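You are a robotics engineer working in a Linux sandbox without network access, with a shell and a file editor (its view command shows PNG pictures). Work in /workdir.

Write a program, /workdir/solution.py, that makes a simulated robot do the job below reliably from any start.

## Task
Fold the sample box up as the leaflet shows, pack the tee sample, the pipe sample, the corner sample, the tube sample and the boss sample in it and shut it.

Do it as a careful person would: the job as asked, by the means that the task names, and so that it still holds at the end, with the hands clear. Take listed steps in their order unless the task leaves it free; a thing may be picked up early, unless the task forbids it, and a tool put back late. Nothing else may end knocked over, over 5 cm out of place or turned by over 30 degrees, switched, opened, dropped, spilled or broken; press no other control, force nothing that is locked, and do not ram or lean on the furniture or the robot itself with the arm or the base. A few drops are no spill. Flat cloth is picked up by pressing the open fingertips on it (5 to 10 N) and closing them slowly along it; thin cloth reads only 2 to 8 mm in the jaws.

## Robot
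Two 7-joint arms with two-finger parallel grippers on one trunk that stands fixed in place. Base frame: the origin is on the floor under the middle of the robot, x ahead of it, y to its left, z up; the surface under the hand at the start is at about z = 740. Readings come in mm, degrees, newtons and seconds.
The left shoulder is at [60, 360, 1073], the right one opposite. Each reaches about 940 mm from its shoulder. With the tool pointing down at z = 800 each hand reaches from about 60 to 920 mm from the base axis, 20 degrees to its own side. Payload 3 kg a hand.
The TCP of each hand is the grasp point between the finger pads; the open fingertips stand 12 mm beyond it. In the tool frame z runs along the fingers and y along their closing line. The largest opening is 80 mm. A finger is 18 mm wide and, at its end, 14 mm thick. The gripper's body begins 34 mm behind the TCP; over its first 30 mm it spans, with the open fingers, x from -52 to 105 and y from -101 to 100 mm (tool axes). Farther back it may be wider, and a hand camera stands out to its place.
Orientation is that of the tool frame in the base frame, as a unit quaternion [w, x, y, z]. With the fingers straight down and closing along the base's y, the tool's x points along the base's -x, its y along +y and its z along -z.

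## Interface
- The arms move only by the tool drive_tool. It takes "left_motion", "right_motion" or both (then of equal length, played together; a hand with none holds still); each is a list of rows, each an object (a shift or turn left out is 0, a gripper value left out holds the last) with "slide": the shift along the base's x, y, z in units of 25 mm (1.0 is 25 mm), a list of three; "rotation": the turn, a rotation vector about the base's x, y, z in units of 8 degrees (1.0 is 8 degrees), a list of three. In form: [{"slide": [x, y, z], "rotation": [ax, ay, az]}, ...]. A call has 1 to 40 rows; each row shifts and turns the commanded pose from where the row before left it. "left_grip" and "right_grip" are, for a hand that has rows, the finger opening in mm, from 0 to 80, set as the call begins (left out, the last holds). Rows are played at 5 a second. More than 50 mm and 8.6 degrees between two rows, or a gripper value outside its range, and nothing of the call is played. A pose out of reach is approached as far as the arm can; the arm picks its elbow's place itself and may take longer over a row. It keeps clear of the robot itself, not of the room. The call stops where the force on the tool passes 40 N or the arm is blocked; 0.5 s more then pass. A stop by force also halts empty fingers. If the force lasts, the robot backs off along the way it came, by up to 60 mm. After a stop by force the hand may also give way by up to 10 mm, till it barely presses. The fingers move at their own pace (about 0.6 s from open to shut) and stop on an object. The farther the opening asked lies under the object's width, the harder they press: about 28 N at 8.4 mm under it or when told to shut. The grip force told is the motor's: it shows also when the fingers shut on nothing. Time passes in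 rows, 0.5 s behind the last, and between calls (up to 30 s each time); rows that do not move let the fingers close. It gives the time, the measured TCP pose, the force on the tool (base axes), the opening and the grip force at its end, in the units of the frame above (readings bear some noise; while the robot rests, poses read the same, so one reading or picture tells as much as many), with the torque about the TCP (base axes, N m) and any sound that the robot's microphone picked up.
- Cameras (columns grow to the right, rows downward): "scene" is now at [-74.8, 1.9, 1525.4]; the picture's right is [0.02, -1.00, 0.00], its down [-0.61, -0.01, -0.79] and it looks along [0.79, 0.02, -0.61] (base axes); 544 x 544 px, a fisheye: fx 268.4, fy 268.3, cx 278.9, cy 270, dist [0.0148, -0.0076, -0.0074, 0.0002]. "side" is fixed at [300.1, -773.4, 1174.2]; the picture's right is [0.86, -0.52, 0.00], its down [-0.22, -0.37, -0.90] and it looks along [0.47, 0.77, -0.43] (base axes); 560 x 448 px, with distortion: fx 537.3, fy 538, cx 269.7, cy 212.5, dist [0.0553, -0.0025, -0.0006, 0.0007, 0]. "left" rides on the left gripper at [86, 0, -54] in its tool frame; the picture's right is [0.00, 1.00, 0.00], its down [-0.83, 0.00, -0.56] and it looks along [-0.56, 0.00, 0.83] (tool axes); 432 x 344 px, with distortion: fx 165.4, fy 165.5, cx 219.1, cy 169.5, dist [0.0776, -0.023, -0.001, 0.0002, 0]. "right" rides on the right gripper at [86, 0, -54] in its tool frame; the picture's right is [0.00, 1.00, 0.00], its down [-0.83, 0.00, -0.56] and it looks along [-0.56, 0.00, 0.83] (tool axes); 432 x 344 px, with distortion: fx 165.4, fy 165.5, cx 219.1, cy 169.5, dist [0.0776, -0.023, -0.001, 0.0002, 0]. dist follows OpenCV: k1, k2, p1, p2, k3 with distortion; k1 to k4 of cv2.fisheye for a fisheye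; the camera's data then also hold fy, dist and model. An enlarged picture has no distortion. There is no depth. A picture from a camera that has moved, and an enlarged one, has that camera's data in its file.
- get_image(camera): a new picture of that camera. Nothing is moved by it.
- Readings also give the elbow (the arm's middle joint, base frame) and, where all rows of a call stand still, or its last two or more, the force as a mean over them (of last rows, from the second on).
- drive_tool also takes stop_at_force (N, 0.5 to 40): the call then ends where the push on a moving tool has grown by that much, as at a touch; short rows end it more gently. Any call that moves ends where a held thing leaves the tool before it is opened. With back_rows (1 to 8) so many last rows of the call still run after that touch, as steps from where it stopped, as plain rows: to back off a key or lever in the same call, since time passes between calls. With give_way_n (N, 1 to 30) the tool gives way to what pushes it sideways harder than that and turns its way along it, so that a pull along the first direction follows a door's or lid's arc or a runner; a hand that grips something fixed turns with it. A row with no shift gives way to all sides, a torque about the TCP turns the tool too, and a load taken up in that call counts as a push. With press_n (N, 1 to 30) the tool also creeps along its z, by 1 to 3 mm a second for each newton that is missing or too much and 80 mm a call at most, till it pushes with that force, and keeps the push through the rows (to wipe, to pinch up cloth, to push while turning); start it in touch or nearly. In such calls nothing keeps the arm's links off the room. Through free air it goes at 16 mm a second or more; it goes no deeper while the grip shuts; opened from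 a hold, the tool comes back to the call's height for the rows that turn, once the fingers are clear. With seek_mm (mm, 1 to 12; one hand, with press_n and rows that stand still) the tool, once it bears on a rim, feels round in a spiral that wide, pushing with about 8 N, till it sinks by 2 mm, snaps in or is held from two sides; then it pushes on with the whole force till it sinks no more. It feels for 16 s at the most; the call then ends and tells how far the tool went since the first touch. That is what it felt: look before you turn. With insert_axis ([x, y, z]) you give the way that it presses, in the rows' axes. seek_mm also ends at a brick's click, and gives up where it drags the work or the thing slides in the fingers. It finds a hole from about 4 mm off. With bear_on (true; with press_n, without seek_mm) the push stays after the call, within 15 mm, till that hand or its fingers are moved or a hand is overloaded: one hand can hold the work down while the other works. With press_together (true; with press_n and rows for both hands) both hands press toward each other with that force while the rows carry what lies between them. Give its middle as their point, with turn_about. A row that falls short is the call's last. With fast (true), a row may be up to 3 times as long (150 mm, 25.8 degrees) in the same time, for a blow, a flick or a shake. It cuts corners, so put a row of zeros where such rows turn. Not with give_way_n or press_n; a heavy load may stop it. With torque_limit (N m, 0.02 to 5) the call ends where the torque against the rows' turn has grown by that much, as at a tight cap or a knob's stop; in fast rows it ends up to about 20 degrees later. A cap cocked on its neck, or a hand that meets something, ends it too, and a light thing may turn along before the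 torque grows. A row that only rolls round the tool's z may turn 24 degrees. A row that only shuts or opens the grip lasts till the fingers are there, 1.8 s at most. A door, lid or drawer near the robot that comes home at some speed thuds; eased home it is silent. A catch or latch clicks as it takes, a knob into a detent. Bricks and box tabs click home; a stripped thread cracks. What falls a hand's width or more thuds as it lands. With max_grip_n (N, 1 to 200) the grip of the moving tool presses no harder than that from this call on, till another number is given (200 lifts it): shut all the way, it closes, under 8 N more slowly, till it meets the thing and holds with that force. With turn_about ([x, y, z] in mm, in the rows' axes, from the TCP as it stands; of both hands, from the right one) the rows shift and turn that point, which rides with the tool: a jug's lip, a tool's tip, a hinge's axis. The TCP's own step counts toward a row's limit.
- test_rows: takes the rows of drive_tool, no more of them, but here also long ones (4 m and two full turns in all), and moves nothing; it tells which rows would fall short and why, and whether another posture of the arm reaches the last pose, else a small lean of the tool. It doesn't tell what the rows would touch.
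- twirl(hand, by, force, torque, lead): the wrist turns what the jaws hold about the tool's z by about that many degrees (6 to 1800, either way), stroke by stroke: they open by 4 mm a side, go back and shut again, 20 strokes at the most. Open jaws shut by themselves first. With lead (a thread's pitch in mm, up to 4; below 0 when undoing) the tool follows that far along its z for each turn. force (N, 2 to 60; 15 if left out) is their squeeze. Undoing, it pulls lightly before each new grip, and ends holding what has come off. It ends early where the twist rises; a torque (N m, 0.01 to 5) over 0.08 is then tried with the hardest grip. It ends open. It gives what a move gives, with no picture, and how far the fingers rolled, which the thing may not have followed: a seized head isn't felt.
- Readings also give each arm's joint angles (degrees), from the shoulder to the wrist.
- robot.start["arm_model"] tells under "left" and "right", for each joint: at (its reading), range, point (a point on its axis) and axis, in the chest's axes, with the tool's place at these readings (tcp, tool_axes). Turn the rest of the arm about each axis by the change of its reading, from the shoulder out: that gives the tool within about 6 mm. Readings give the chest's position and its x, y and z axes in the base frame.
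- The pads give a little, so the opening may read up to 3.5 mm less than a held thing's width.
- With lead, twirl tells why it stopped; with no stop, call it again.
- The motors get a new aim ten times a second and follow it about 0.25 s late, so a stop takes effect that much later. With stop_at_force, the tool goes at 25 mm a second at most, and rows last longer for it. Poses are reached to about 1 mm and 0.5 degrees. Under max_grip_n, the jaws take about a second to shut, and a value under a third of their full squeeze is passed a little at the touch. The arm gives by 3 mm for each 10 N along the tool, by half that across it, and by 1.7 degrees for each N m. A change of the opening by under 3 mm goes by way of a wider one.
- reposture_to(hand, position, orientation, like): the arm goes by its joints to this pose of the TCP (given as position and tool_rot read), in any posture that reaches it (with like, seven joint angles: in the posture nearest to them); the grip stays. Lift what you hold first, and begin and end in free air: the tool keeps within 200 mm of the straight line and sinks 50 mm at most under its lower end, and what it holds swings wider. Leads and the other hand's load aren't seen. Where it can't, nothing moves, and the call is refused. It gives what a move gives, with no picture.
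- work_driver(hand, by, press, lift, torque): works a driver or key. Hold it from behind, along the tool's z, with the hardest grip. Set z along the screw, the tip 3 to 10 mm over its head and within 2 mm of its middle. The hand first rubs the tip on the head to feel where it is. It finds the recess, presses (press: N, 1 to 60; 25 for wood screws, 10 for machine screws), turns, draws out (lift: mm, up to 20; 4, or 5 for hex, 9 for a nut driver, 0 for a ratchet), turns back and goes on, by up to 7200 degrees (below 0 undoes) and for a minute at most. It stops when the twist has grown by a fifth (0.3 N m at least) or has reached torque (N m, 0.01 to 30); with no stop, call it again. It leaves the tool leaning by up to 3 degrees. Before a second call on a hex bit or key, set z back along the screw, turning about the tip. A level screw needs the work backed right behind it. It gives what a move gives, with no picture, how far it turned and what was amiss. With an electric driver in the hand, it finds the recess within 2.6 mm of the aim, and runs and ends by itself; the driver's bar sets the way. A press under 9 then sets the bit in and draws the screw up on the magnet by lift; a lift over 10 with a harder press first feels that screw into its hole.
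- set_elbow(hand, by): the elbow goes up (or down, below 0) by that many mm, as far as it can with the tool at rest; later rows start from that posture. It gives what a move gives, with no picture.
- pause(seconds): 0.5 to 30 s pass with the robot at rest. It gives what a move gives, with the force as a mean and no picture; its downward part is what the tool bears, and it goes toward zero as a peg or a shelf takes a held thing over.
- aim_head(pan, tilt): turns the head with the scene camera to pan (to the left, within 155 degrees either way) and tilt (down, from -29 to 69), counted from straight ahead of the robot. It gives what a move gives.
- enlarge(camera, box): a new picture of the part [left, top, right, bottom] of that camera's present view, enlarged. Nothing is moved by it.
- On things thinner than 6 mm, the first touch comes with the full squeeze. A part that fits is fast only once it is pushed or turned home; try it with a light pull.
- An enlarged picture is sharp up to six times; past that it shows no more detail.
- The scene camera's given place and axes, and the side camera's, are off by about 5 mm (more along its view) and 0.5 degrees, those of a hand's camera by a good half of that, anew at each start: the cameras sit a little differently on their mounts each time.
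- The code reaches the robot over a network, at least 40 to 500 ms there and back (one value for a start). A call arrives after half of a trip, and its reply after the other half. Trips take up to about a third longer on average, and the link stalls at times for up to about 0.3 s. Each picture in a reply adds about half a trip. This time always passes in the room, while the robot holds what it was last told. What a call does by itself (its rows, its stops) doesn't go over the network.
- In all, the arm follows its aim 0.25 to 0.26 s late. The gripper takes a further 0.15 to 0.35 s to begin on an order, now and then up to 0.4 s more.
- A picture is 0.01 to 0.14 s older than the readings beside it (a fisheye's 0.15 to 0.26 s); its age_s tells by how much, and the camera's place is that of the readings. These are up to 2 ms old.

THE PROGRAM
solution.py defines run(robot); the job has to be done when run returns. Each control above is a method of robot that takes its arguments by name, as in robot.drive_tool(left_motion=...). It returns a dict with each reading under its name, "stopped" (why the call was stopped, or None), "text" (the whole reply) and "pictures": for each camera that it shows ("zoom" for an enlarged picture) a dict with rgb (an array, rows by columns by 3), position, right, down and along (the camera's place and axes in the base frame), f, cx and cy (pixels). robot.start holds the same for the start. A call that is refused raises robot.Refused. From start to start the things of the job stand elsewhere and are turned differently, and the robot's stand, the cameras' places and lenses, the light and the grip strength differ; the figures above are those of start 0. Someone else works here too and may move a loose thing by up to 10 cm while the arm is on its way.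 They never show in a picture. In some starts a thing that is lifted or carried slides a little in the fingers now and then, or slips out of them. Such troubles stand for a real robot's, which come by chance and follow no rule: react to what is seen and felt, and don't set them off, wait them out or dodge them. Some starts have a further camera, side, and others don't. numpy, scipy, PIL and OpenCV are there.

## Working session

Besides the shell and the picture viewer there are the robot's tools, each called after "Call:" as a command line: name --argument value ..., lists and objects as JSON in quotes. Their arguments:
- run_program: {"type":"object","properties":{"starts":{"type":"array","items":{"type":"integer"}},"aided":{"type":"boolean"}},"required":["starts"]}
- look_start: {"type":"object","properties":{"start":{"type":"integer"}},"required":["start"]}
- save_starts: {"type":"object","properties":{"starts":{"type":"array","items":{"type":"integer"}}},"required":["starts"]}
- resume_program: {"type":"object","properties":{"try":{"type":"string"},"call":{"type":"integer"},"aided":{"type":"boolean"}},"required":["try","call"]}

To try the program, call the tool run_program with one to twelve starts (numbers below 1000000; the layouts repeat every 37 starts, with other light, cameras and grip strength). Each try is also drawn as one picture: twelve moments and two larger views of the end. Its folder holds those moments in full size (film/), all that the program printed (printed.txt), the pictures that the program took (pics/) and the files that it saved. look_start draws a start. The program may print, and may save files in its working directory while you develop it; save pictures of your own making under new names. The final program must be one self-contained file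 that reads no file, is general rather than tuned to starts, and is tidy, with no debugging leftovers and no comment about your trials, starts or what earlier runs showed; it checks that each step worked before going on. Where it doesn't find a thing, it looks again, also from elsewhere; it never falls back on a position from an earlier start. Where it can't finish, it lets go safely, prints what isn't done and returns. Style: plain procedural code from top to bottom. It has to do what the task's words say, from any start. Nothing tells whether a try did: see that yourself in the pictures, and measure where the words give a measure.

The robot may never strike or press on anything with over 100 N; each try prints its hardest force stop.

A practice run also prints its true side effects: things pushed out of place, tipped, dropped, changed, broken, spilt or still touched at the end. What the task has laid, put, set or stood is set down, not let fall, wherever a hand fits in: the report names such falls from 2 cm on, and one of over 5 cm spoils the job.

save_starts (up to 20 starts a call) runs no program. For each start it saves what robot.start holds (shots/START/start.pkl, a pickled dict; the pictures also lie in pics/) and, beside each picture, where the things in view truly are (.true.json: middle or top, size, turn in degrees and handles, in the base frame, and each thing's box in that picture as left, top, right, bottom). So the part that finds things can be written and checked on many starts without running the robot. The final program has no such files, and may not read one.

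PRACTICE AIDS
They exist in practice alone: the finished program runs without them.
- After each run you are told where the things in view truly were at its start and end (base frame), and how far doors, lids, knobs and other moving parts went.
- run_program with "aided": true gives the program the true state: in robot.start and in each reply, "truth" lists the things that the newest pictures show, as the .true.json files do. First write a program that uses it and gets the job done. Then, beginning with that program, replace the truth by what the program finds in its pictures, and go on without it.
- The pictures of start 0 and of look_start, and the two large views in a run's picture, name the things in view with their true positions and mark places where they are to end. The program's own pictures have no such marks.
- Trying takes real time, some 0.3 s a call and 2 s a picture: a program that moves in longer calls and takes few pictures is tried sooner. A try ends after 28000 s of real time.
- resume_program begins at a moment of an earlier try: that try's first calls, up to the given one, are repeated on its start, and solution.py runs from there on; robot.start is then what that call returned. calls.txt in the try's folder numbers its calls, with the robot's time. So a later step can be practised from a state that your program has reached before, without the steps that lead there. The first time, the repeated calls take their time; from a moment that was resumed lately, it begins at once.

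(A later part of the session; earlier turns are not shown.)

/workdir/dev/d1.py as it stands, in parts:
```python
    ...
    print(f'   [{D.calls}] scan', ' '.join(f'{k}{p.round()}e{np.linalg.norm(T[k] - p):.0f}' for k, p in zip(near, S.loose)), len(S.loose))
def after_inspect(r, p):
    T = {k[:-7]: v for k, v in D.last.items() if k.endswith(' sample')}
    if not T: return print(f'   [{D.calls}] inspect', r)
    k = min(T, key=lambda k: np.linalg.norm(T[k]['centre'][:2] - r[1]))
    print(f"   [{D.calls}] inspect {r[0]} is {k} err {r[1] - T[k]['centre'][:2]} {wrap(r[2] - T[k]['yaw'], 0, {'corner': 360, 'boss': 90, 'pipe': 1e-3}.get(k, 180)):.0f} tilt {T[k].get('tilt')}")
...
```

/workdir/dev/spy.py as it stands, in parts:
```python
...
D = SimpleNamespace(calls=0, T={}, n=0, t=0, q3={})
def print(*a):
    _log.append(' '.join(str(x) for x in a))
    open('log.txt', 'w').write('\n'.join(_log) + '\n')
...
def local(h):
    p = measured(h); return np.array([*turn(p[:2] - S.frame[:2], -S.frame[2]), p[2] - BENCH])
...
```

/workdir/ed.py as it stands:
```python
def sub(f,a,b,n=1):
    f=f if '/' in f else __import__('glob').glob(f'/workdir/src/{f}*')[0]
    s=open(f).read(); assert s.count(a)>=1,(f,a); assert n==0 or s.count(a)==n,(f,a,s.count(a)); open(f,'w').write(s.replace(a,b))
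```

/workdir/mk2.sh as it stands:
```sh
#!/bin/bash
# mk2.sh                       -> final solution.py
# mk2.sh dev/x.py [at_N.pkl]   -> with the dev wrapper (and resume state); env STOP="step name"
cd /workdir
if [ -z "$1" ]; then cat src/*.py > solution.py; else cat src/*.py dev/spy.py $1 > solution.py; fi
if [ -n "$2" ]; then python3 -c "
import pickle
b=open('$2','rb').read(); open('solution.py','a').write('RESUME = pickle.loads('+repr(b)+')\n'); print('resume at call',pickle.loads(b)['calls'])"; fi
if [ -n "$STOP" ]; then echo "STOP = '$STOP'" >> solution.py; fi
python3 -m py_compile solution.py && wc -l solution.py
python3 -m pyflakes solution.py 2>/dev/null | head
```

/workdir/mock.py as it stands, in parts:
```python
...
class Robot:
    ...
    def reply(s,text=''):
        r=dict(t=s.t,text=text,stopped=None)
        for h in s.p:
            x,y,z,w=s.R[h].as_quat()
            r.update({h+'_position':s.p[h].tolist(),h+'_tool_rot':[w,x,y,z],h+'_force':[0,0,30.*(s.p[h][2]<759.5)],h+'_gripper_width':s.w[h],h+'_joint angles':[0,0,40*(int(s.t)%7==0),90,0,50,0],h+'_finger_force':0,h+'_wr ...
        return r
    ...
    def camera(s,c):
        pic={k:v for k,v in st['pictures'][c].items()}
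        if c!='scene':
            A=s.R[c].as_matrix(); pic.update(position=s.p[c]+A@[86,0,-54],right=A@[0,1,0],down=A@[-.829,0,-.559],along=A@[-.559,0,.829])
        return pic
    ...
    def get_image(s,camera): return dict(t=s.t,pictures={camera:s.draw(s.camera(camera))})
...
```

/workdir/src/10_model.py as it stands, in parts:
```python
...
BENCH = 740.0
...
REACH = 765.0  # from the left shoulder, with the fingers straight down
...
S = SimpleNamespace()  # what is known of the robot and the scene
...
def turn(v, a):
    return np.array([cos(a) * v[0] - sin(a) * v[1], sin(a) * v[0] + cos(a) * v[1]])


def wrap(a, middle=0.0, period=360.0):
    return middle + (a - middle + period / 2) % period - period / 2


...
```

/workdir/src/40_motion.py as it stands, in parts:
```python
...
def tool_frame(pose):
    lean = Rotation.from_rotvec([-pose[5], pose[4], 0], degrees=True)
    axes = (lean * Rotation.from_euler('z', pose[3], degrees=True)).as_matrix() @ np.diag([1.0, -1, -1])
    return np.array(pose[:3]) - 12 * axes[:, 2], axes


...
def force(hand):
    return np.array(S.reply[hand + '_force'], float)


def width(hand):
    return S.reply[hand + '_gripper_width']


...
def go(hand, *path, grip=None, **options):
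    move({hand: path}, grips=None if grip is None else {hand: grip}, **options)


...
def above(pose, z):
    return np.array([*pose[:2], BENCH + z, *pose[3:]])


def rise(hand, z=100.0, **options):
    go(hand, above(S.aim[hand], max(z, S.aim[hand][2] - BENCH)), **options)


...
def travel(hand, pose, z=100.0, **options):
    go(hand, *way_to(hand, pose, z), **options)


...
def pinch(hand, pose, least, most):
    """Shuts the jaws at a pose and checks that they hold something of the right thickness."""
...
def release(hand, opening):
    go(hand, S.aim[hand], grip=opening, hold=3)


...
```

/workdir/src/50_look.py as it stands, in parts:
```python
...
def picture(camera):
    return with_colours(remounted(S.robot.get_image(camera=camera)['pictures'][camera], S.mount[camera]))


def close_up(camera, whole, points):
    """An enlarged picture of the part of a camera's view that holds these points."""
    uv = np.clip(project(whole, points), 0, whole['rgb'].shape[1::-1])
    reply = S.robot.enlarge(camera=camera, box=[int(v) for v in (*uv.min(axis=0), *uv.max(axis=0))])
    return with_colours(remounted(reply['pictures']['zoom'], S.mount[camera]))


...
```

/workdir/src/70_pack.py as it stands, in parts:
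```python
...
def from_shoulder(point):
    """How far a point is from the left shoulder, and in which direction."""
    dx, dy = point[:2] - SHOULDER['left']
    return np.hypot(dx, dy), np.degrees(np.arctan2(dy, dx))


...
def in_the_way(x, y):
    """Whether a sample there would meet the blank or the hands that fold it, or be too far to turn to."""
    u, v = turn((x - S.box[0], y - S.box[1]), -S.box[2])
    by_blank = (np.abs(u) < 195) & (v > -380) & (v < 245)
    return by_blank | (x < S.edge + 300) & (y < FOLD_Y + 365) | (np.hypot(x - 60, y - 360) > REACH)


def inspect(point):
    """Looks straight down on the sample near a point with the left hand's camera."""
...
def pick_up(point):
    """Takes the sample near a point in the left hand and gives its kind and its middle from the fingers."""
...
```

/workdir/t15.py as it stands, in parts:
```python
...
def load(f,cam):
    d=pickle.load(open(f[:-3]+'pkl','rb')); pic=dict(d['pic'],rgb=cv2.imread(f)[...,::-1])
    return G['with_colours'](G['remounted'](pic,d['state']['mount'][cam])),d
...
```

```bash
cd /workdir; python3 b2.py 063; grep -v '^ *$' runs/063_start25/log.txt | cut -c1-220 | tail -70
```

```text
13 ns83 fs83 f54 fw97 nw92 |lid: shut True b=86 l=91 <The box is folded, packed and shut.> <t=1060>
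25  |room: <making room: the left jaws read 0.1 mm> <[72] left (row 2: the arm is stretched; short by 6.0 mm and 0.0 degrees)> <making room: the left fell short> <[85] left (row 2: the arm is stretched; short by 5.0 mm and 0.0 degrees)> <making room: the left fell short> <[98] left (row 1: the arm is stretched; short by 6.0 mm and 0.0 degrees)> <making room: the left fell short> <[111] left (row 1: the arm is stretched; short by 6.0 mm and 0.0 degrees)> <making room: the left fell short> <[124] left (row 3: the arm is stretched; short by 6.0 mm and 0.0 degrees)> <making room: the left fell short> <[137] left (row 1: the arm is stretched; short by 5.0 mm and 0.0 degrees)> <making room: the left fell short> <[150] left (row 1: the arm is stretched; short by 5.0 mm and 0.0 degrees)> <making room: the left fell short> <[163] left (row 1: the arm is stretched; short by 4.0 mm and 0.0 degrees)> <making room: the left fell short> <[176] left (row 1: the arm is stretched; short by 5.0 mm and 0.0 degrees)> <making room: the left fell short> <[189] left (row 3: the arm is stretched; short by 5.0 mm and 0.0 degrees)> <making room: the left fell short> <[202] left (row 2: the arm is stretched; short by 5.0 mm and 0.0 degrees)> <making room: the left fell short> <Not done: making room, and the steps after it.> <t=420>
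29 ns82 fs83 f55 fw96 nw92 |room: <[43] row 1 (left): the held thing left the tool> <RETRY> |flap: <[402] row 5 (right): 40 N> |lid: shut True b=88 l=90 <The box is folded, packed and shut.> <t=1182>
30 ns81 fs83 f54 fw97 nw94 |lid: shut True b=87 l=91 <The box is folded, packed and shut.> <t=1125>
31 ns71 fs83 f56 fw97 nw91 |room: <making room: no sample lies there> |first side up: <[100] row 14 (right): 40 N> <RETRY> <[127] row 13 (right): 40 N> <RETRY> |lid: shut True b=86 l=90 <The box is folded, packed and shut.> <t=1208>
32 ns82 fs83 f54 fw97 nw92 |flap: <[332] row 4 (right): 40 N> <RETRY> |lid: shut True b=89 l=90 <The box is folded, packed and shut.> <t=969>
33 ns83 fs83 f54 fw97 nw92 |first side up: <[73] row 3 (right): 40 N> |lid: shut True b=89 l=90 <The box is folded, packed and shut.> <t=1115>
34 ns82 fs84 f54 fw98 nw93 |lid: shut True b=89 l=90 <The box is folded, packed and shut.> <t=1144>
35 ns82 fs83 f54 fw98 nw94 |samples: <[317] row 1 (left): the held thing left the tool> <RETRY> <[336] row 7 (left): the held thing left the tool> <RETRY> |lid: shut True b=87 l=90 <The box is folded, packed and shut.> <t=1177>
36 ns82 fs83 f56 fw95 nw92 |samples: <packing the samples: the left jaws read 0.1 mm> |lid: shut True b=87 l=91 <The box is folded, packed and shut.> <t=1113>
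6 fs83 ns82 f53 fw98 nw91 |first side up: <[92] row 3 (right): 40 N> |samples: <[382] row 1 (left): the held thing left the tool> <RETRY> |flap: <[429] row 6 (right): 40 N> <RETRY> <[442] row 3 (right): 40 N> <[447] row 4 (right): 40 N> <RETRY> |lid: shut True b=88 l=90 <The box is folded, packed and shut.> <t=1372>
## finding the blank call 1 t=1
   [13] box [ 675. -277.   28.] err [ 0.1 -0.6 -0.3] 0.00 
   edge 501.5 {'scene': array([-1.6, -1.6,  1.4,  0. ,  0. ,  0. ]), 'left': array([0., 0., 0., 0., 0., 0.]), 'right': array([ 1.3,  1.6,  2.6,  0.1,  0.1, -0.1])}
## making room call 13 t=28
   [15] reposture_to right [ -35.  -25.    5.  153.    3.   52. -122.]
   [17] scan corner[856.  26.]e17 pipe[810. 214.]e10 boss[714. 234.]e15 tube[596.  -4.]e4 tee[638. 280.]e12 5
   [23] inspect corner is corner err [-2.7 -0.2] 0 tilt 0
making room: the left jaws read 0.1 mm
   [31] scan corner[852. -52.]e17 pipe[810. 214.]e10 boss[714. 234.]e15 tube[596.  -4.]e4 tee[638. 280.]e12 5
   [34] inspect boss is boss err [-2.6  0.3] 0 tilt 0
   [47] scan corner[852. -52.]e17 pipe[810. 214.]e10 tube[596.  -4.]e4 tee[638. 280.]e12 boss[542. 264.]e14 5
   [50] inspect tube is tube err [-1.6  0.9] -0 tilt 0
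   [62] reposture_to left [ -22.  -25.   -8.  154.   -4.   52. -116.]
   [64] scan corner[852. -52.]e17 pipe[810. 214.]e10 tube[730. 268.]e5 tee[638. 280.]e12 boss[542. 264.]e14 5
   [70] inspect corner is corner err [-1.9 -0.8] 0 tilt 0
   [72] left hand out of reach, approached as far as the arm can: row 2 (row 2: the arm is stretched; short by 6.0 mm and 0.0 degrees)
making room: the left hand fell short
   [77] scan corner[852. -52.]e17 pipe[810. 214.]e10 tube[728. 268.]e7 tee[638. 280.]e12 boss[542. 264.]e14 5
   [83] inspect corner is corner err [-2.1 -1. ] 0 tilt 0
   [85] left hand out of reach, approached as far as the arm can: row 2 (row 2: the arm is stretched; short by 5.0 mm and 0.0 degrees)
making room: the left hand fell short
   [90] scan corner[852. -52.]e17 pipe[810. 214.]e10 tube[730. 268.]e5 tee[638. 280.]e12 boss[542. 264.]e14 5
   [96] inspect corner is corner err [-2.1 -1.1] 0 tilt 0
   [98] left hand out of reach, approached as far as the arm can: row 1 (row 1: the arm is stretched; short by 6.0 mm and 0.0 degrees)
making room: the left hand fell short
   [103] scan corner[852. -52.]e17 pipe[810. 214.]e10 tube[728. 268.]e7 tee[638. 280.]e12 boss[542. 264.]e14 5
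   [109] inspect corner is corner err [-2.1 -1.1] 0 tilt 0
   [111] left hand out of reach, approached as far as the arm can: row 1 (row 1: the arm is stretched; short by 6.0 mm and 0.0 degrees)
making room: the left hand fell short
   [116] scan corner[852. -52.]e17 pipe[810. 214.]e10 tube[728. 268.]e7 tee[638. 280.]e12 boss[542. 264.]e14 5
   [122] inspect corner is corner err [-2.  -1.1] 0 tilt 0
   [124] left hand out of reach, approached as far as the arm can: row 3 (row 3: the arm is stretched; short by 6.0 mm and 0.0 degrees)
making room: the left hand fell short
   [129] scan corner[852. -52.]e17 pipe[810. 214.]e10 tube[730. 268.]e5 tee[638. 280.]e12 boss[542. 264.]e14 5
   [135] inspect corner is corner err [-2.3 -1.2] 1 tilt 0
   [137] left hand out of reach, approached as far as the arm can: row 1 (row 1: the arm is stretched; short by 5.0 mm and 0.0 degrees)
making room: the left hand fell short
   [142] scan corner[852. -52.]e17 pipe[810. 214.]e10 tube[728. 268.]e7 tee[638. 280.]e12 boss[542. 264.]e14 5
   [148] inspect corner is corner err [-1.9 -0.9] 0 tilt 0
   [150] left hand out of reach, approached as far as the arm can: row 1 (row 1: the arm is stretched; short by 5.0 mm and 0.0 degrees)
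making room: the left hand fell short
   [155] scan corner[850. -52.]e19 pipe[810. 214.]e10 tube[730. 268.]e5 tee[638. 280.]e12 boss[542. 264.]e14 5
   [161] inspect corner is corner err [-2.2 -0.8] 1 tilt 0
   [163] left hand out of reach, approached as far as the arm can: row 1 (row 1: the arm is stretched; short by 4.0 mm and 0.0 degrees)
making room: the left hand fell short
   [168] scan corner[852. -52.]e17 pipe[810. 214.]e10 tube[730. 268.]e5 tee[638. 280.]e12 boss[542. 264.]e14 5
   [174] inspect corner is corner err [-1.9 -1.1] 0 tilt 0
   [176] left hand out of reach, approached as far as the arm can: row 1 (row 1: the arm is stretched; short by 5.0 mm and 0.0 degrees)
making room: the left hand fell short
   [181] scan corner[852. -52.]e17 pipe[810. 214.]e10 tube[730. 268.]e5 tee[638. 280.]e12 boss[542. 264.]e14 5
   [187] inspect corner is corner err [-1.8 -1. ] 0 tilt 0
   [189] left hand out of reach, approached as far as the arm can: row 3 (row 3: the arm is stretched; short by 5.0 mm and 0.0 degrees)
making room: the left hand fell short
   [194] scan corner[852. -52.]e17 pipe[810. 214.]e10 tube[730. 268.]e5 tee[638. 280.]e12 boss[542. 264.]e14 5
   [200] inspect corner is corner err [-2.4 -0.9] 0 tilt 0
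   [202] left hand out of reach, approached as far as the arm can: row 2 (row 2: the arm is stretched; short by 5.0 mm and 0.0 degrees)
making room: the left hand fell short
   [207] scan corner[852. -52.]e17 pipe[810. 214.]e10 tube[730. 268.]e5 tee[638. 280.]e12 boss[542. 264.]e14 5
Not done: making room, and the steps after it.
t=420
```

View /workdir/runs/063_start25/film.png

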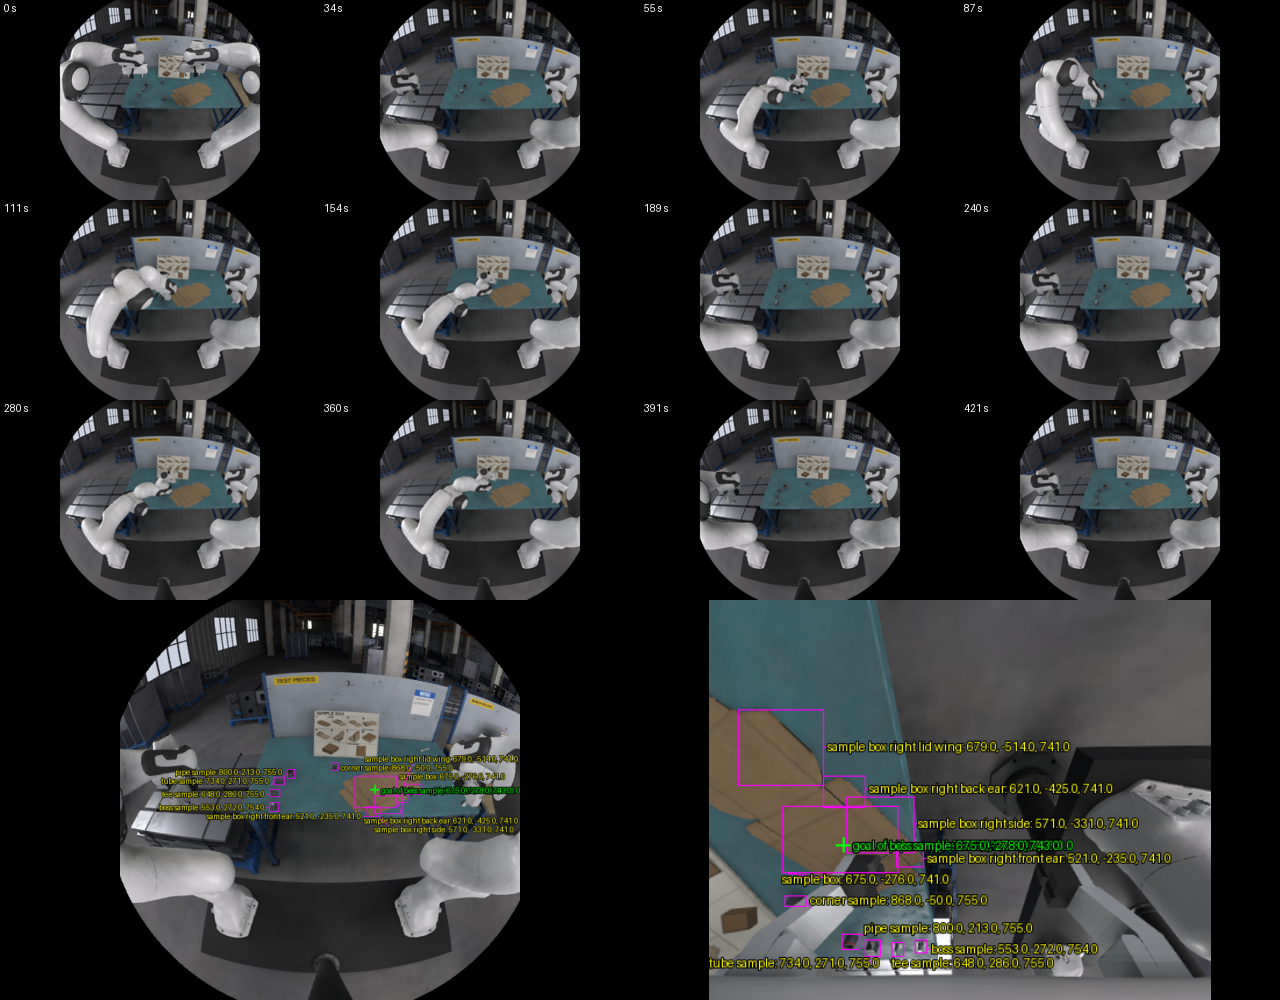

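```bash
cd /workdir
python3 - <<'E'
import json,glob,numpy as np
far=[]
for n in range(37):
    T={}
    for f in glob.glob(f'shots/{n}/pics/*.true.json'):
        d=json.load(open(f))
        L=d if isinstance(d,list) else d.get('things',d)
        for t in (L if isinstance(L,list) else L.values()):
            if isinstance(t,dict) and t.get('name','').endswith(' sample'): T[t['name']]=t.get('centre',t.get('middle'))
    for k,c in T.items():
        dl=np.hypot(c[0]-60,c[1]-360); dr=np.hypot(c[0]-60,c[1]+360)
        far.append((round(dl),round(dr),n,k[:-7],round(c[0]),round(c[1])))
far.sort(reverse=True)
print(len(far)); 
for f in far[:22]: print(f)
print('y range',min(f[5] for f in far),max(f[5] for f in far),'x range',min(f[4] for f in far),max(f[4] for f in far))
E
cat dev/spy.py | head -90; cat mock.py | head -120
```

```text
185
(876, 901, 25, 'corner', 872, 30)
(872, 958, 17, 'boss', 895, 109)
(869, 927, 13, 'tee', 880, 72)
(858, 979, 27, 'corner', 893, 155)
(849, 934, 8, 'pipe', 870, 105)
(837, 840, 7, 'pipe', 817, 3)
(822, 1012, 13, 'boss', 873, 242)
(821, 880, 22, 'boss', 828, 70)
(816, 883, 4, 'corner', 826, 79)
(809, 894, 15, 'boss', 826, 100)
(809, 742, 1, 'tube', 744, -72)
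(804, 975, 16, 'pipe', 850, 211)
(804, 943, 24, 'corner', 841, 168)
(802, 916, 0, 'tube', 830, 137)
(800, 914, 7, 'corner', 828, 136)
(791, 848, 21, 'tee', 794, 65)
(786, 815, 34, 'tube', 774, 32)
(786, 788, 19, 'boss', 760, 2)
(785, 770, 22, 'corner', 749, -17)
(784, 899, 14, 'pipe', 811, 135)
(779, 955, 27, 'tee', 825, 211)
(777, 805, 18, 'corner', 764, 31)
y range -72 371 x range 399 895


# ======================= dev wrapper =======================
import pickle, traceback, time as _time
from PIL import Image
np.set_printoptions(precision=1, suppress=True, linewidth=200)
_log = []
D = SimpleNamespace(calls=0, T={}, n=0, t=0, q3={})
def print(*a):
    _log.append(' '.join(str(x) for x in a))
    open('log.txt', 'w').write('\n'.join(_log) + '\n')
def things(r):
    t = r.get('truth') or []
    return t.get('things', t) if isinstance(t, dict) else t
class Spy:
    def __init__(s, r): s.r = r; s.start = r.start; s.Refused = r.Refused; s.note(r.start)
    def note(s, r):
        D.last = {x['name'].replace('sample box ', ''): x for x in things(r)}
        D.T.update(D.last)
    def __getattr__(s, k):
        def f(**kw):
            D.calls += 1
            r = getattr(s.r, k)(**kw)
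            D.t = r.get('t', D.t)
            if things(r): s.note(r)
            if k in ('get_image', 'enlarge'):
                name = 'zoom' if k == 'enlarge' else kw['camera']
                pic = dict(r['pictures'][name])
                cv2.imwrite(f"p{D.calls:04d}_{kw['camera']}{'z' * (name == 'zoom')}.png", pic.pop('rgb')[..., ::-1])
                pickle.dump(dict(pic=pic, truth=D.last, state=state()), open(f"p{D.calls:04d}_{kw['camera']}{'z' * (name == 'zoom')}.pkl", 'wb'))
            elif k != 'test_rows':
                extra = [l for l in r['text'].split('\n') if not l.startswith(('t:', 'left_', 'right_', 'chest', 'head', 'stops so')) and 'joints allow' not in l and 'stopped: None' not in l]
                q = {h: r.get(h + '_joint angles') for h in ('left', 'right')}
                for h in q:
                    if q[h] is not None and (k == 'reposture_to' and h == kw['hand'] or abs(q[h][2]) > 70 and abs(q[h][2] - D.q3.get(h, 0)) > 25): D.q3[h] = q[h][2]; extra.append(f'{k} {h} {np.round(q[h])}')
                extra = [l for l in extra if l and 'by as much as was asked' not in l]
                if extra: print(f'   [{D.calls}]', ' | '.join(extra)[:260])
            return r
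        return f
def state():
    return {k: v for k, v in vars(S).items() if k not in ('robot', 'reply')}
def true_box():
    b = D.T.get('sample box')
    return None if b is None else np.array([*b['centre'][:2], wrap(b['yaw'] - 180)])
def true_folds():
    return ' '.join(f"{''.join(w[0] for w in k.split())}={x['now']:.0f}" for k, x in sorted(D.last.items()) if abs(x.get('now', 0)) > 1)
def believed():
    return ' '.join(f"{''.join(w[0] for w in k.split())}={v:.0f}" for k, v in S.folds.items() if v > 1)
def traced(name, after=None, mark=False):
    f = globals()[name]
    def g(*a, **kw):
        if mark:
            pickle.dump(dict(calls=D.calls, state=state()), open(f'at_{D.calls:04d}_{name}.pkl', 'wb'))
            print(f'## {name}{a if a and not isinstance(a[0], dict) else ""} call {D.calls} t={D.t:.0f}')
        try:
            r = f(*a, **kw)
        except Exception as e:
            if mark or after: print(f'   !! {name} [{D.calls}]: {type(e).__name__} {str(e)[:150]}')
            raise
        if after: after(r, *a, **kw)
        return r
    g.__name__ = name
    globals()[name] = g
ALIAS = {'near': 'right', 'far': 'left'}
def true_fold(name):
    if name == 'base': return 0
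    w = name.split()
    key = {'front': 'front wall', 'rim': 'wall top', 'inner': 'inner wall', 'back': 'back wall', 'lid': 'lid', 'flap': 'lid flap'}.get(name) or ' '.join([ALIAS[w[0]], *w[1:]]).replace('wing', 'lid wing')
    return D.T.get(key, {}).get('now', float('nan'))
def after_locate(r, *a, **kw):
    t = true_box()
    err = '' if t is None else np.array([*(S.box - t)[:2], wrap(S.box[2] - t[2])])
    folds = ' '.join(f"{''.join(w[0] for w in k.split())}={S.folds.get(k, 0):.0f}/{true_fold(k):.0f}" for k in PANELS if k in a or abs(S.folds.get(k, 0) - true_fold(k)) > 9)
    print(f"   [{D.calls}] box {S.box.round()} err {err} {getattr(S, 'share', 0):.2f} {folds}")
TRACE = {'shut_lid', 'front_wall'}
_trace = []
D.tracing = False
def local(h):
    p = measured(h); return np.array([*turn(p[:2] - S.frame[:2], -S.frame[2]), p[2] - BENCH])
_move = move
def move(paths, *a, **kw):
    try: _move(paths, *a, **kw)
    finally:
        if D.tracing:
            try: S.robot.get_image(camera='side' if 'side' in S.robot.start['pictures'] else 'scene')
            except Exception: S.robot.get_image(camera='scene')
            t = true_box(); b = D.last.get('sample box', {})
            _trace.append(f'[{D.calls}] ' + ' '.join(f'{h[0]}{local(h).round()} F{force(h).round()} w{width(h):.0f}' for h in paths) + f" | {' '.join(w for w in true_folds().split() if w.split('=')[0] in D.tracing)} box{'' if t is None else (t - S.frame).round()} t{b.get('tilt')}")
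            open('trace.txt', 'w').write('\n'.join(_trace) + '\n')
def tracing(name, keys):
"""Kinematic mock: runs solution.py offline, only to catch Python errors."""
import sys,os,pickle,runpy,numpy as np,cv2,time
from scipy.spatial.transform import Rotation as R
os.makedirs('/tmp/mock',exist_ok=True); os.chdir('/tmp/mock')
G={}; exec(open('/workdir/solution.py').read(),G)
st=pickle.load(open('/workdir/shots/17/start.pkl','rb')); L=pickle.load(open('/workdir/layouts.pkl','rb'))[17]
W=dict(box=np.array([*L['box'],L['yaw']-180.]),folds={},held=None)
SAM={k:np.array([*p,20.]) for k,p in zip(('tee','pipe','corner','tube','boss'),L['samples'])}
SIZE=dict(tee=(25,19,(200,190,40)),pipe=(23,23,None),corner=(25,17,(60,90,220)),tube=(27,18,(40,170,60)),boss=(20,20,None))
WID=dict(tee=4.8,pipe=41,corner=4,tube=30,boss=17)
class Robot:
    class Refused(Exception): pass
    def __init__(s):
        s.start=st; s.t=0; s.p={h:np.array(st[h+'_position']) for h in('left','right')}; s.R={h:R.from_quat([0,1,0,0]) for h in s.p}; s.w={h:80. for h in s.p}
    def reply(s,text=''):
        r=dict(t=s.t,text=text,stopped=None)
        for h in s.p:
            x,y,z,w=s.R[h].as_quat()
            r.update({h+'_position':s.p[h].tolist(),h+'_tool_rot':[w,x,y,z],h+'_force':[0,0,30.*(s.p[h][2]<759.5)],h+'_gripper_width':s.w[h],h+'_joint angles':[0,0,40*(int(s.t)%7==0),90,0,50,0],h+'_finger_force':0,h+'_wrist_torque':[0,0,0]})
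        return r
    def aim_head(s,**k): return s.reply()
    def pause(s,**k): return s.reply()
    def reposture_to(s,**k): return s.reply()
    def drive_tool(s,**k):
        for h in s.p:
            if h+'_grip' in k:
                s.w[h]=k[h+'_grip']; assert 0<=s.w[h]<=80
                if h=='left' and s.w[h]>0: W['held']=None
                if s.w[h]==0 and s.p[h][2]<800:
                    near=[n for n in SAM if np.linalg.norm(SAM[n][:2]-s.p[h][:2])<22]
                    s.w[h]=WID[near[0]] if near and h=='left' else 9 if h=='left' and W['folds'].get('inner') else 2.5
                    if near and h=='left': W['held']=near[0]
            rows=k.get(h+'_motion',[]); assert len(rows)<=40
            for r in rows:
                assert np.linalg.norm(r['slide'])<=2 and np.linalg.norm(r['rotation'])<=8.6/8,r
                s.p[h]=s.p[h]+25*np.array(r['slide']); s.R[h]=R.from_rotvec(8*np.array(r['rotation']),degrees=True)*s.R[h]
        if W['held']: SAM[W['held']][:2]=s.p['left'][:2]
        s.t+=1
        return s.reply('heard: click, click' if k.get('max_grip_n') else '')
    def camera(s,c):
        pic={k:v for k,v in st['pictures'][c].items()}
        if c!='scene':
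            A=s.R[c].as_matrix(); pic.update(position=s.p[c]+A@[86,0,-54],right=A@[0,1,0],down=A@[-.829,0,-.559],along=A@[-.559,0,.829])
        return pic
    def draw(s,pic):
        im=np.zeros(pic['rgb'].shape,np.uint8)+100
        def poly(P,col):
            P=np.array(P,float); P=P[(P-pic['position'])@pic['along']>20]
            if len(P)>2: cv2.fillConvexPoly(im,cv2.convexHull((G['project'](pic,P)*8).astype(np.int32)),col,cv2.LINE_8,3)
        for x in np.arange(L['edge'],1200,50):
            for y in range(-800,550,50): poly([(x+a,y+b,740) for a in(0,50) for b in(0,50)],(70,120,125))
        for r in G['shape'](W['box'],W['folds']): poly(r.reshape(-1,3),(170,130,85))
        if not W['folds'].get('lid'):
          for n,p in SAM.items():
            a,b,col=SIZE[n]; f=lambda u,v:(*(p[:2]+G['turn']((u,v),p[2])),745)
            poly([f(a*np.cos(t),a*np.sin(t)) for t in np.arange(0,6.3,.3)] if n=='pipe' else [f(u,v) for u in(-a,a) for v in(-b,b)],(105,105,110))
            if col: poly([f(u,v) for u in(8,17) for v in(-13,-4)],col)
        return dict(pic,rgb=im)
    def get_image(s,camera): return dict(t=s.t,pictures={camera:s.draw(s.camera(camera))})
    def enlarge(s,camera,box):
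        pic=s.camera(camera); assert box[2]>box[0] and box[3]>box[1]
        k=pic['rgb'].shape[1]/max(box[2]-box[0],box[3]-box[1])/1.2
        z=dict(pic,f=pic['f']*k,fy=pic['fy']*k,cx=(pic['cx']-box[0])*k,cy=(pic['cy']-box[1])*k)
        return dict(t=s.t,pictures={'zoom':s.draw(z)})
def hook(name,before=None,after=None):
    f=G[name]
    def g(*a,**k):
        if before: before(*a)
        r=f(*a,**k)
        if after: after(*a)
        return r
    G[name]=g
F=W['folds']; S=G['S']
hook('hover',after=lambda h,x,y,*a:(x,y)==(0,-10) and W['box'].__setitem__(0,L['edge']+108))
hook('hook_side',after=lambda:F.update({'near side':82})); hook('carry_box',after=lambda *a:W.update(box=S.box.copy()))
hook('fold_over',after=lambda h,c,way,l,*a:F.update({{(0,51.5):'far side',(180,51.5):'near side',(270,42.9):'flap',(0,43.2):'far wing',(180,43.2):'near wing'}[way,l]:{51.5:82,42.9:59,43.2:94}[l]}))
hook('twist_ear',after=lambda h,n:F.update({n:90})); hook('seat_tabs',before=lambda:F.update(front=90,rim=79,inner=100))
hook('shut_lid',after=lambda:F.update(back=90,lid=90,flap=90))
t=time.time(); G['run'](Robot()); print('mock time',round(time.time()-t))
if '_log' in G: print(''.join(open('log.txt').readlines()[-int((sys.argv+[6])[1]):]))
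```

```bash
cd /workdir; cat ed.py; tail -12 dev/spy.py; cp -r src old/src_063
python3 - <<'E'
from ed import sub
sub('10', """REACH = 765.0  # from the left shoulder, with the fingers straight down
""", """REACH, STRETCH = 765.0, 885.0  # from a shoulder, with the fingers straight down and leaning
""")
sub('40', """    if S.carried is not None and width('left') > 2:
        try:
            travel('left', above(S.carried, 30), 76, mm=20)
            go('left', S.carried, mm=3, stop_at_force=6, may_stop=True)
""", """    if S.carried is not None and width(S.carrier) > 2:
        try:
            travel(S.carrier, above(S.carried, 30), 76, mm=20)
            go(S.carrier, S.carried, mm=3, stop_at_force=6, may_stop=True)
""")
sub('70', '''def from_shoulder(point):
    """How far a point is from the left shoulder, and in which direction."""
    dx, dy = point[:2] - SHOULDER['left']
    return np.hypot(dx, dy), np.degrees(np.arctan2(dy, dx))
''', '''def from_shoulder(point, hand='left'):
    """How far a point is from a hand's shoulder, and at which heading."""
    dx, dy = point[0] - SHOULDER[hand][0], point[1] - SHOULDER[hand][1]
    return np.hypot(dx, dy), np.degrees(np.arctan2(dy, dx)) + 360 * (hand == 'right')
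''')
sub('70', """             if point[0] > S.edge and from_shoulder(point)[0] < 900]""",
"""             if point[0] > S.edge and min(from_shoulder(point, hand)[0] for hand in SHOULDER) < STRETCH + 15]""")
sub('70', "(np.hypot(x - 60, y - 360) > REACH)", "(from_shoulder((x, y))[0] > REACH)")
sub('70', '''def inspect(point):
    """Looks straight down on the sample near a point with the left hand's camera."""
    for _ in range(3):
        distance, way = from_shoulder(point)
        swing = np.interp(distance, [480, 640], [100, 0])
        pose = np.array([0, 0, 0, way + max(30, swing), *turn((-20, 0), way + swing)])
        tcp, axes = tool_frame(pose)
        pose[:3] = [*point, BENCH + 175] - tcp - axes @ [86, 0, -54]
        travel('left', pose, 85, hold=1)
        pic = close_up('left', picture('left'), [(*(point + turn((85, 0), a)), BENCH) for a in range(0, 360, 30)])
''', '''def inspect(hand, point):
    """Looks straight down on the sample near a point with a hand's camera."""
    for _ in range(3):
        distance, way = from_shoulder(point, hand)
        swing = np.interp(distance, [480, 640], [100, 0])
        pose = np.array([0, 0, 0, way + SIDE[hand] * max(30, swing), *turn((-20, 0), way + SIDE[hand] * swing)])
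        tcp, axes = tool_frame(pose)
        pose[:3] = [*point, BENCH + 175] - tcp - axes @ [86, 0, -54]
        travel(hand, pose, 85, hold=1)
        pic = close_up(hand, picture(hand), [(*(point + turn((85, 0), a)), BENCH) for a in range(0, 360, 30)])
''')
sub('10', """SHOULDER = {'left': np.array([60.0, 360.0]), 'right': np.array([60.0, -360.0])}
""", """SIDE = {'left': 1, 'right': -1}
SHOULDER = {hand: np.array([60.0, 360.0 * sign]) for hand, sign in SIDE.items()}
""")
sub('40', """        sign = 1 if hand == 'right' else -1
        way =""", """        sign = -SIDE[hand]
        way =""")
sub('40', """    sign = 1 if hand == 'left' else -1
    y = S.box[1] + 330 * sign if y is None else y
    pose = np.array([590, np.clip(y, -560, 560), BENCH + 150, 180 - 90 * sign, 0, 0])""",
"""    y = S.box[1] + 330 * SIDE[hand] if y is None else y
    pose = np.array([590, np.clip(y, -560, 560), BENCH + 150, 180 - 90 * SIDE[hand], 0, 0])""")
sub('70', '''def pick_up(point):
    """Takes the sample near a point in the left hand and gives its kind and its middle from the fingers."""
    kind, middle, heading, breadth = inspect(point)
    distance, way = from_shoulder(middle)
''', '''def pick_up(hand, point):
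    """Takes up the sample near a point and gives its kind and its middle from the fingers."""
    kind, middle, heading, breadth = inspect(hand, point)
    distance, way = from_shoulder(middle, hand)
''')
sub('70', """        lean = turn((-np.interp(distance, [REACH, 830, 875], [8, 25, 42]), 0), heading)
""", """        lean = turn((-np.interp(distance, [REACH, 830, 875], [8, 25, 42]), 0), heading)
        place -= turn((max(0, distance - STRETCH), 0), way)
""")
sub('70', """        heading = wrap(heading, way + 90, 90 if kind == 'boss' else 180)""",
"""        heading = wrap(heading, way + 90 * SIDE[hand], 90 if kind == 'boss' else 180)""")
sub('70', """    travel('left', above(pose, 44), 85, grip=opening)
    go('left', pose, mm=5, hold=1, stop_at_force=8)
    pinch('left', pose, least, most)
    S.carried = pose
    go('left', above(pose, pose[2] - BENCH + 38), mm=12, hold=1)
""", """    travel(hand, above(pose, 44), 85, grip=opening)
    go(hand, pose, mm=5, hold=1, stop_at_force=8)
    pinch(hand, pose, least, most)
    S.carrier, S.carried = hand, pose
    go(hand, above(pose, pose[2] - BENCH + 38), mm=12, hold=1)
""")
sub('70', """    held = width('left')
    go('left', above(S.aim['left'], height), above(pose, height), mm=25)
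    S.carried = pose
    go('left', above(pose, max(pose[2] - BENCH + 8, height - 34)), mm=12)
    go('left', pose + [0, 0, 4, 0, 0, 0], mm=5, stop_at_force=5, may_stop=True)
    if not S.reply['stopped']:
        go('left', pose - [0, 0, 1, 0, 0, 0], mm=1.2, hold=1, stop_at_force=3, may_stop=True)
    S.carried = None
    kept = width('left') > 2
    release('left', min(80, max(held, width('left')) + 10))
    rise('left', 90, mm=20)
""", """    hand = S.carrier
    held = width(hand)
    go(hand, above(S.aim[hand], height), above(pose, height), mm=25)
    S.carried = pose
    go(hand, above(pose, max(pose[2] - BENCH + 8, height - 34)), mm=12)
    go(hand, pose + [0, 0, 4, 0, 0, 0], mm=5, stop_at_force=5, may_stop=True)
    if not S.reply['stopped']:
        go(hand, pose - [0, 0, 1, 0, 0, 0], mm=1.2, hold=1, stop_at_force=3, may_stop=True)
    S.carried = None
    kept = width(hand) > 2
    release(hand, min(80, max(held, width(hand)) + 10))
    rise(hand, 90, mm=20)
""")
sub('70', '''    """Stands a sample where it is in easy reach and clear of the folding."""
''', '''    """Stands a sample in easy reach of the left hand and clear of the folding; the right hand fetches far ones."""
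''')
sub('70', """    distance = np.hypot(x - 60, y - 360)
    leaning = from_shoulder(point)[0] > REACH + 40
    allowed = ~(in_the_way(x, y) | in_the_way(x - 18, y - 18)) & (distance < REACH - 25) & (x > S.edge + 45)
    cost = 30 * np.maximum(0, 58 + 30 * leaning - room) + y + 0.3 * np.abs(distance - 500 - 240 * leaning)
    best = np.where(allowed, cost, np.inf).argmin()
    _, offset = pick_up(point)
    spot, pose = np.array([x.flat[best], y.flat[best]]), S.carried
    swing = from_shoulder(spot)[1] - from_shoulder(pose)[1] if pose[4:].any() else wrap(90 - pose[3], 0, 360)
""", """    distance = from_shoulder((x, y))[0]
    left, right = (from_shoulder(point, hand)[0] for hand in SHOULDER)
    leaning = left > REACH + 40
    if left > max(STRETCH - 35, right):
        hand, cost = 'right', distance
        allowed = np.abs(from_shoulder((x, y), hand)[0] - right + 50) < 50
    else:
        hand, cost = 'left', y + 0.3 * np.abs(distance - 500 - 240 * leaning)
        allowed = ~(in_the_way(x, y) | in_the_way(x - 18, y - 18)) & (distance < REACH - 25)
    cost = cost + 30 * np.maximum(0, 58 + 30 * leaning - room)
    best = np.where(allowed & (x > S.edge + 45), cost, np.inf).argmin()
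    _, offset = pick_up(hand, point)
    spot, pose = np.array([x.flat[best], y.flat[best]]), S.carried
    swing = from_shoulder(spot, hand)[1] - from_shoulder(pose, hand)[1]
    if hand == 'left' and not pose[4:].any():
        swing = wrap(90 - pose[3])
""")
sub('70', "    kind, offset = pick_up(point)\n", "    kind, offset = pick_up('left', point)\n")
sub('90', "    S.carried, S.packing, S.packed, S.searched = None, None, [], False\n", "    S.carrier, S.carried, S.packing, S.packed, S.searched = None, None, None, [], False\n")
E
sed -i 's/def after_inspect(r, p):/def after_inspect(r, h, p):/' dev/d1.py; cat t13.py
```

```text
def sub(f,a,b,n=1):
    f=f if '/' in f else __import__('glob').glob(f'/workdir/src/{f}*')[0]
    s=open(f).read(); assert s.count(a)>=1,(f,a); assert n==0 or s.count(a)==n,(f,a,s.count(a)); open(f,'w').write(s.replace(a,b))
            except Exception: S.robot.get_image(camera='scene')
            t = true_box(); b = D.last.get('sample box', {})
            _trace.append(f'[{D.calls}] ' + ' '.join(f'{h[0]}{local(h).round()} F{force(h).round()} w{width(h):.0f}' for h in paths) + f" | {' '.join(w for w in true_folds().split() if w.split('=')[0] in D.tracing)} box{'' if t is None else (t - S.frame).round()} t{b.get('tilt')}")
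            open('trace.txt', 'w').write('\n'.join(_trace) + '\n')
def tracing(name, keys):
    f = globals()[name]
    def g(*a, **kw):
        D.tracing = name in TRACE and keys; _trace.append('## ' + name)
        try: return f(*a, **kw)
        finally: D.tracing = False
    globals()[name] = g
tracing('shut_lid', ('bw', 'l', 'lf', 'llw', 'rlw')); tracing('front_wall', ('fw', 'wt', 'iw'))
import glob,pickle,sys,cv2,numpy as np
src=''.join(open(f).read() for f in sorted(glob.glob('src/*.py')))
G={}; exec(src.replace("score.max() > 0.45","score.max() > 0.1").replace("score.max() > 0.5","score.max() > 0.1").replace("found.append(np.array([xs[i], ys[j]]))","found.append(np.array([xs[i], ys[j], score.max()]))"),G)
T=[];F=[]
for f in sorted(sum([glob.glob(f'runs/{r}_start*/p*_scenez.pkl') for r in sys.argv[1:]],[])):
    d=pickle.load(open(f,'rb')); st=d['state']
    if st['folds'].get('back'): continue
    pic=dict(d['pic'],rgb=cv2.imread(f[:-3]+'png')[...,::-1]); pic=G['with_colours'](G['remounted'](pic,st['mount']['scene']))
    xs,ys=np.arange(st['edge']-70,1060,2.),np.arange(-320,640,2.)
    found=[p for p in G['find_samples'](pic,xs,ys,st['box'],st['folds']) if p[0]>st['edge'] and G['from_shoulder'](p)[0]<900]
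    tr={k:np.array(v['centre'][:2]) for k,v in d['truth'].items() if k.endswith(' sample')}
    for p in found:
        near=[k for k in tr if np.linalg.norm(tr[k]-p[:2])<28]
        (T if near else F).append((round(p[2],2),near[:1],p[:2].tolist(),f[5:-11]))
print(len(T),*sorted(T)[:10],sep='\n'); print('false',*sorted(F)[::-1][:12],sep='\n')
```

```bash
cd /workdir; sed -n '322,334p' runs/063_start32/calls.txt | cut -c1-200; echo; sed -n '421,450p' runs/063_start6/calls.txt | cut -c1-160; echo; for d in runs/06[023]_start*; do e=$(grep -m1 '   edge' $d/log.txt | awk '{print $2}'); n=$(sed -n '/## creasing the flap/,/## creasing the far/p' $d/log.txt | grep -c '^   \[.*\(40 N\|blocked\)'); m=$(sed -n '/## folding the first/,/## turning the back/p' $d/log.txt | grep '^   \[.*\(40 N\|blocked\)' | sed 's/.*row \([0-9]*\) (\(.\).*/\2\1/' | tr '\n' ' '); y=$(sed -n '/## folding the first/,/## folding the second/p' $d/log.txt | grep ' box ' | tail -1 | sed 's/.*box \(\[[^]]*\]\).*/\1/'); echo "${d#runs/} edge $e flapstops $n side: $m $y"; done | sort -k3 -n
```

```text
322 672.2 s drive_tool
323 672.3 s get_image
324 676.4 s drive_tool
325 679.8 s drive_tool
326 681.8 s drive_tool
327 684.0 s drive_tool
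328 686.4 s drive_tool
329 688.4 s drive_tool
330 690.6 s drive_tool
331 692.2 s drive_tool
332 693.5 s drive_tool
333 696.4 s drive_tool
334 698.1 s drive_tool

421 995.9 s drive_tool
422 998.1 s drive_tool
423 1000.6 s drive_tool
424 1003.3 s drive_tool
425 1005.5 s drive_tool
426 1008.0 s drive_tool
427 1009.8 s drive_tool
428 1011.3 s drive_tool
429 1013.3 s drive_tool
430 1016.0 s drive_tool
431 1018.6 s drive_tool
432 1022.5 s drive_tool
433 1026.6 s drive_tool
434 1029.8 s drive_tool
435 1030.2 s get_image
436 1033.3 s drive_tool
437 1033.6 s get_image
438 1038.2 s drive_tool
439 1042.0 s drive_tool
440 1044.3 s drive_tool
441 1046.7 s drive_tool
442 1048.1 s drive_tool
443 1050.8 s drive_tool
444 1053.0 s drive_tool
445 1055.5 s drive_tool
446 1057.2 s drive_tool
447 1058.8 s drive_tool
448 1061.5 s drive_tool
449 1064.1 s drive_tool
450 1068.0 s drive_tool

063_start30 edge 351.5 flapstops 0 side:  [ 460. -133.   17.]
063_start29 edge 399.5 flapstops 1 side:  [ 515. -199.   -6.]
063_start33 edge 399.5 flapstops 0 side: r3  [ 486. -161.  -27.]
063_start34 edge 400.5 flapstops 0 side:  [ 516. -201.    2.]
063_start6 edge 400.5 flapstops 3 side: r3  [ 500. -140.  150.]
062_start18 edge 401.5 flapstops 0 side: r3  [ 515. -189.    7.]
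062_start20 edge 401.5 flapstops 0 side:  [ 498. -199.  -24.]
062_start23 edge 401.5 flapstops 3 side:  [ 507. -183.   19.]
060_start5 edge 402.5 flapstops 0 side: r16 r13 r14 r14  [ 504. -166.  -32.]
060_start9 edge 402.5 flapstops 0 side: r2 r14  [ 510. -186.   18.]
062_start21 edge 402.5 flapstops 0 side: r13 r14 r12  [ 515. -199.  -10.]
063_start35 edge 402.5 flapstops 0 side:  [ 518. -201.    3.]
063_start32 edge 403.0 flapstops 1 side:  [510. -63.  20.]
063_start31 edge 403.5 flapstops 0 side: r14 r13  [ 517. -151.    6.]
060_start12 edge 407.0 flapstops 2 side: r14  [ 525. -115.    3.]
062_start14 edge 450.5 flapstops 0 side:  [ 559. -118.   19.]
062_start15 edge 451.5 flapstops 0 side:  [ 532. -190.  -36.]
062_start16 edge 451.5 flapstops 0 side: r4  [567. -79.   3.]
062_start22 edge 451.5 flapstops 0 side: r13  [ 556. -200.  -22.]
062_start24 edge 451.5 flapstops 4 side:  [ 539. -190.   35.]
060_start8 edge 452.5 flapstops 0 side:  [ 547. -106.   30.]
062_start19 edge 453.5 flapstops 0 side:  [ 567. -200.   10.]
060_start0 edge 487.24041827153087 flapstops 0 side:  [605. -88.  -6.]
063_start13 edge 499.5 flapstops 0 side:  [ 615. -103.   -5.]
060_start27 edge 500.5 flapstops 0 side:  [ 621. -169. -185.]
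063_start36 edge 500.5 flapstops 0 side:  [617. -99.  -3.]
063_start25 edge 501.5 flapstops 0 side:  
060_start11 edge 502.5 flapstops 0 side:  [ 616. -128.   13.]
```

```bash
cd /workdir; sed -i "s/G\['from_shoulder'\](p)\[0\]<900/min(G['from_shoulder'](p,h)[0] for h in ('left','right'))<900/" t13.py; time python3 t13.py 060 062 063
```

```text
1169
(np.float64(0.53), ['pipe sample'], [508.5, 284.0], '062_start14/p0269')
(np.float64(0.54), ['pipe sample'], [508.5, 284.0], '062_start14/p0061')
(np.float64(0.54), ['pipe sample'], [508.5, 286.0], '062_start14/p0045')
(np.float64(0.56), ['corner sample'], [701.5, 88.0], '062_start18/p0285')
(np.float64(0.56), ['pipe sample'], [472.5, 266.0], '063_start34/p0098')
(np.float64(0.56), ['pipe sample'], [472.5, 266.0], '063_start34/p0299')
(np.float64(0.56), ['pipe sample'], [508.5, 286.0], '062_start14/p0077')
(np.float64(0.57), ['corner sample'], [701.5, 88.0], '062_start18/p0306')
(np.float64(0.57), ['corner sample'], [701.5, 88.0], '062_start18/p0331')
(np.float64(0.57), ['corner sample'], [701.5, 88.0], '062_start18/p0372')
false
(np.float64(0.45), [], [667.0, 256.0], '063_start32/p0231')
(np.float64(0.43), [], [763.5, 200.0], '063_start25/p0017')
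(np.float64(0.42), [], [763.5, 200.0], '063_start25/p0194')
(np.float64(0.42), [], [763.5, 200.0], '063_start25/p0168')
(np.float64(0.42), [], [763.5, 200.0], '063_start25/p0103')
(np.float64(0.42), [], [763.5, 200.0], '063_start25/p0090')
(np.float64(0.42), [], [763.5, 200.0], '063_start25/p0077')
(np.float64(0.42), [], [763.5, 200.0], '063_start25/p0064')
(np.float64(0.42), [], [763.5, 200.0], '063_start25/p0047')
(np.float64(0.41), [], [763.5, 200.0], '063_start25/p0207')
(np.float64(0.41), [], [763.5, 200.0], '063_start25/p0181')
(np.float64(0.41), [], [763.5, 200.0], '063_start25/p0155')
real	0m43.626s
user	0m30.716s
sys	0m12.331s
```

```bash
cd /workdir; python3 - <<'E'
from ed import sub
sub('30',"score.max() > 0.5","score.max() > 0.4")
E
sed -i 's/score.max() > 0.45/score.max() > 0.4/' t13.py
cat dev/d1.py > dev/d6.py; cat >> dev/d6.py <<'E'
TRACE = set()
_go = go
def both():
    return ' '.join(f'{h[0]}{local(h).round(1)} F{force(h).round()} T{np.round(S.reply[h + "_wrist_torque"], 1)}' for h in ('left', 'right'))
def go(hand, *path, **kw):
    if D.split and kw.get('hold') == 25:
        print('  before', both(), np.round(S.reply['right_joint angles']))
        for k, p in enumerate(path):
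            try: _go(hand, p, mm=14)
            finally:
                if k % 2 or k > 7: print(f'  {95 + 5 * k}', both())
        _go(hand, path[-1], hold=20); print('  dwelt', both())
        try: S.robot.get_image(camera='side')
        except Exception: pass
    else: _go(hand, *path, **kw)
D.split = False
_hook = hook_side
def hook_side():
    D.split = True
    try: _hook()
    finally: D.split = False
E
STOP='folding the second side up' ./mk2.sh dev/d6.py; python3 mock.py 3
```

```text
1318 solution.py
mock time 13
## folding the second side up call 139 t=100
Not done: dev stop, and the steps after it.
t=102
```

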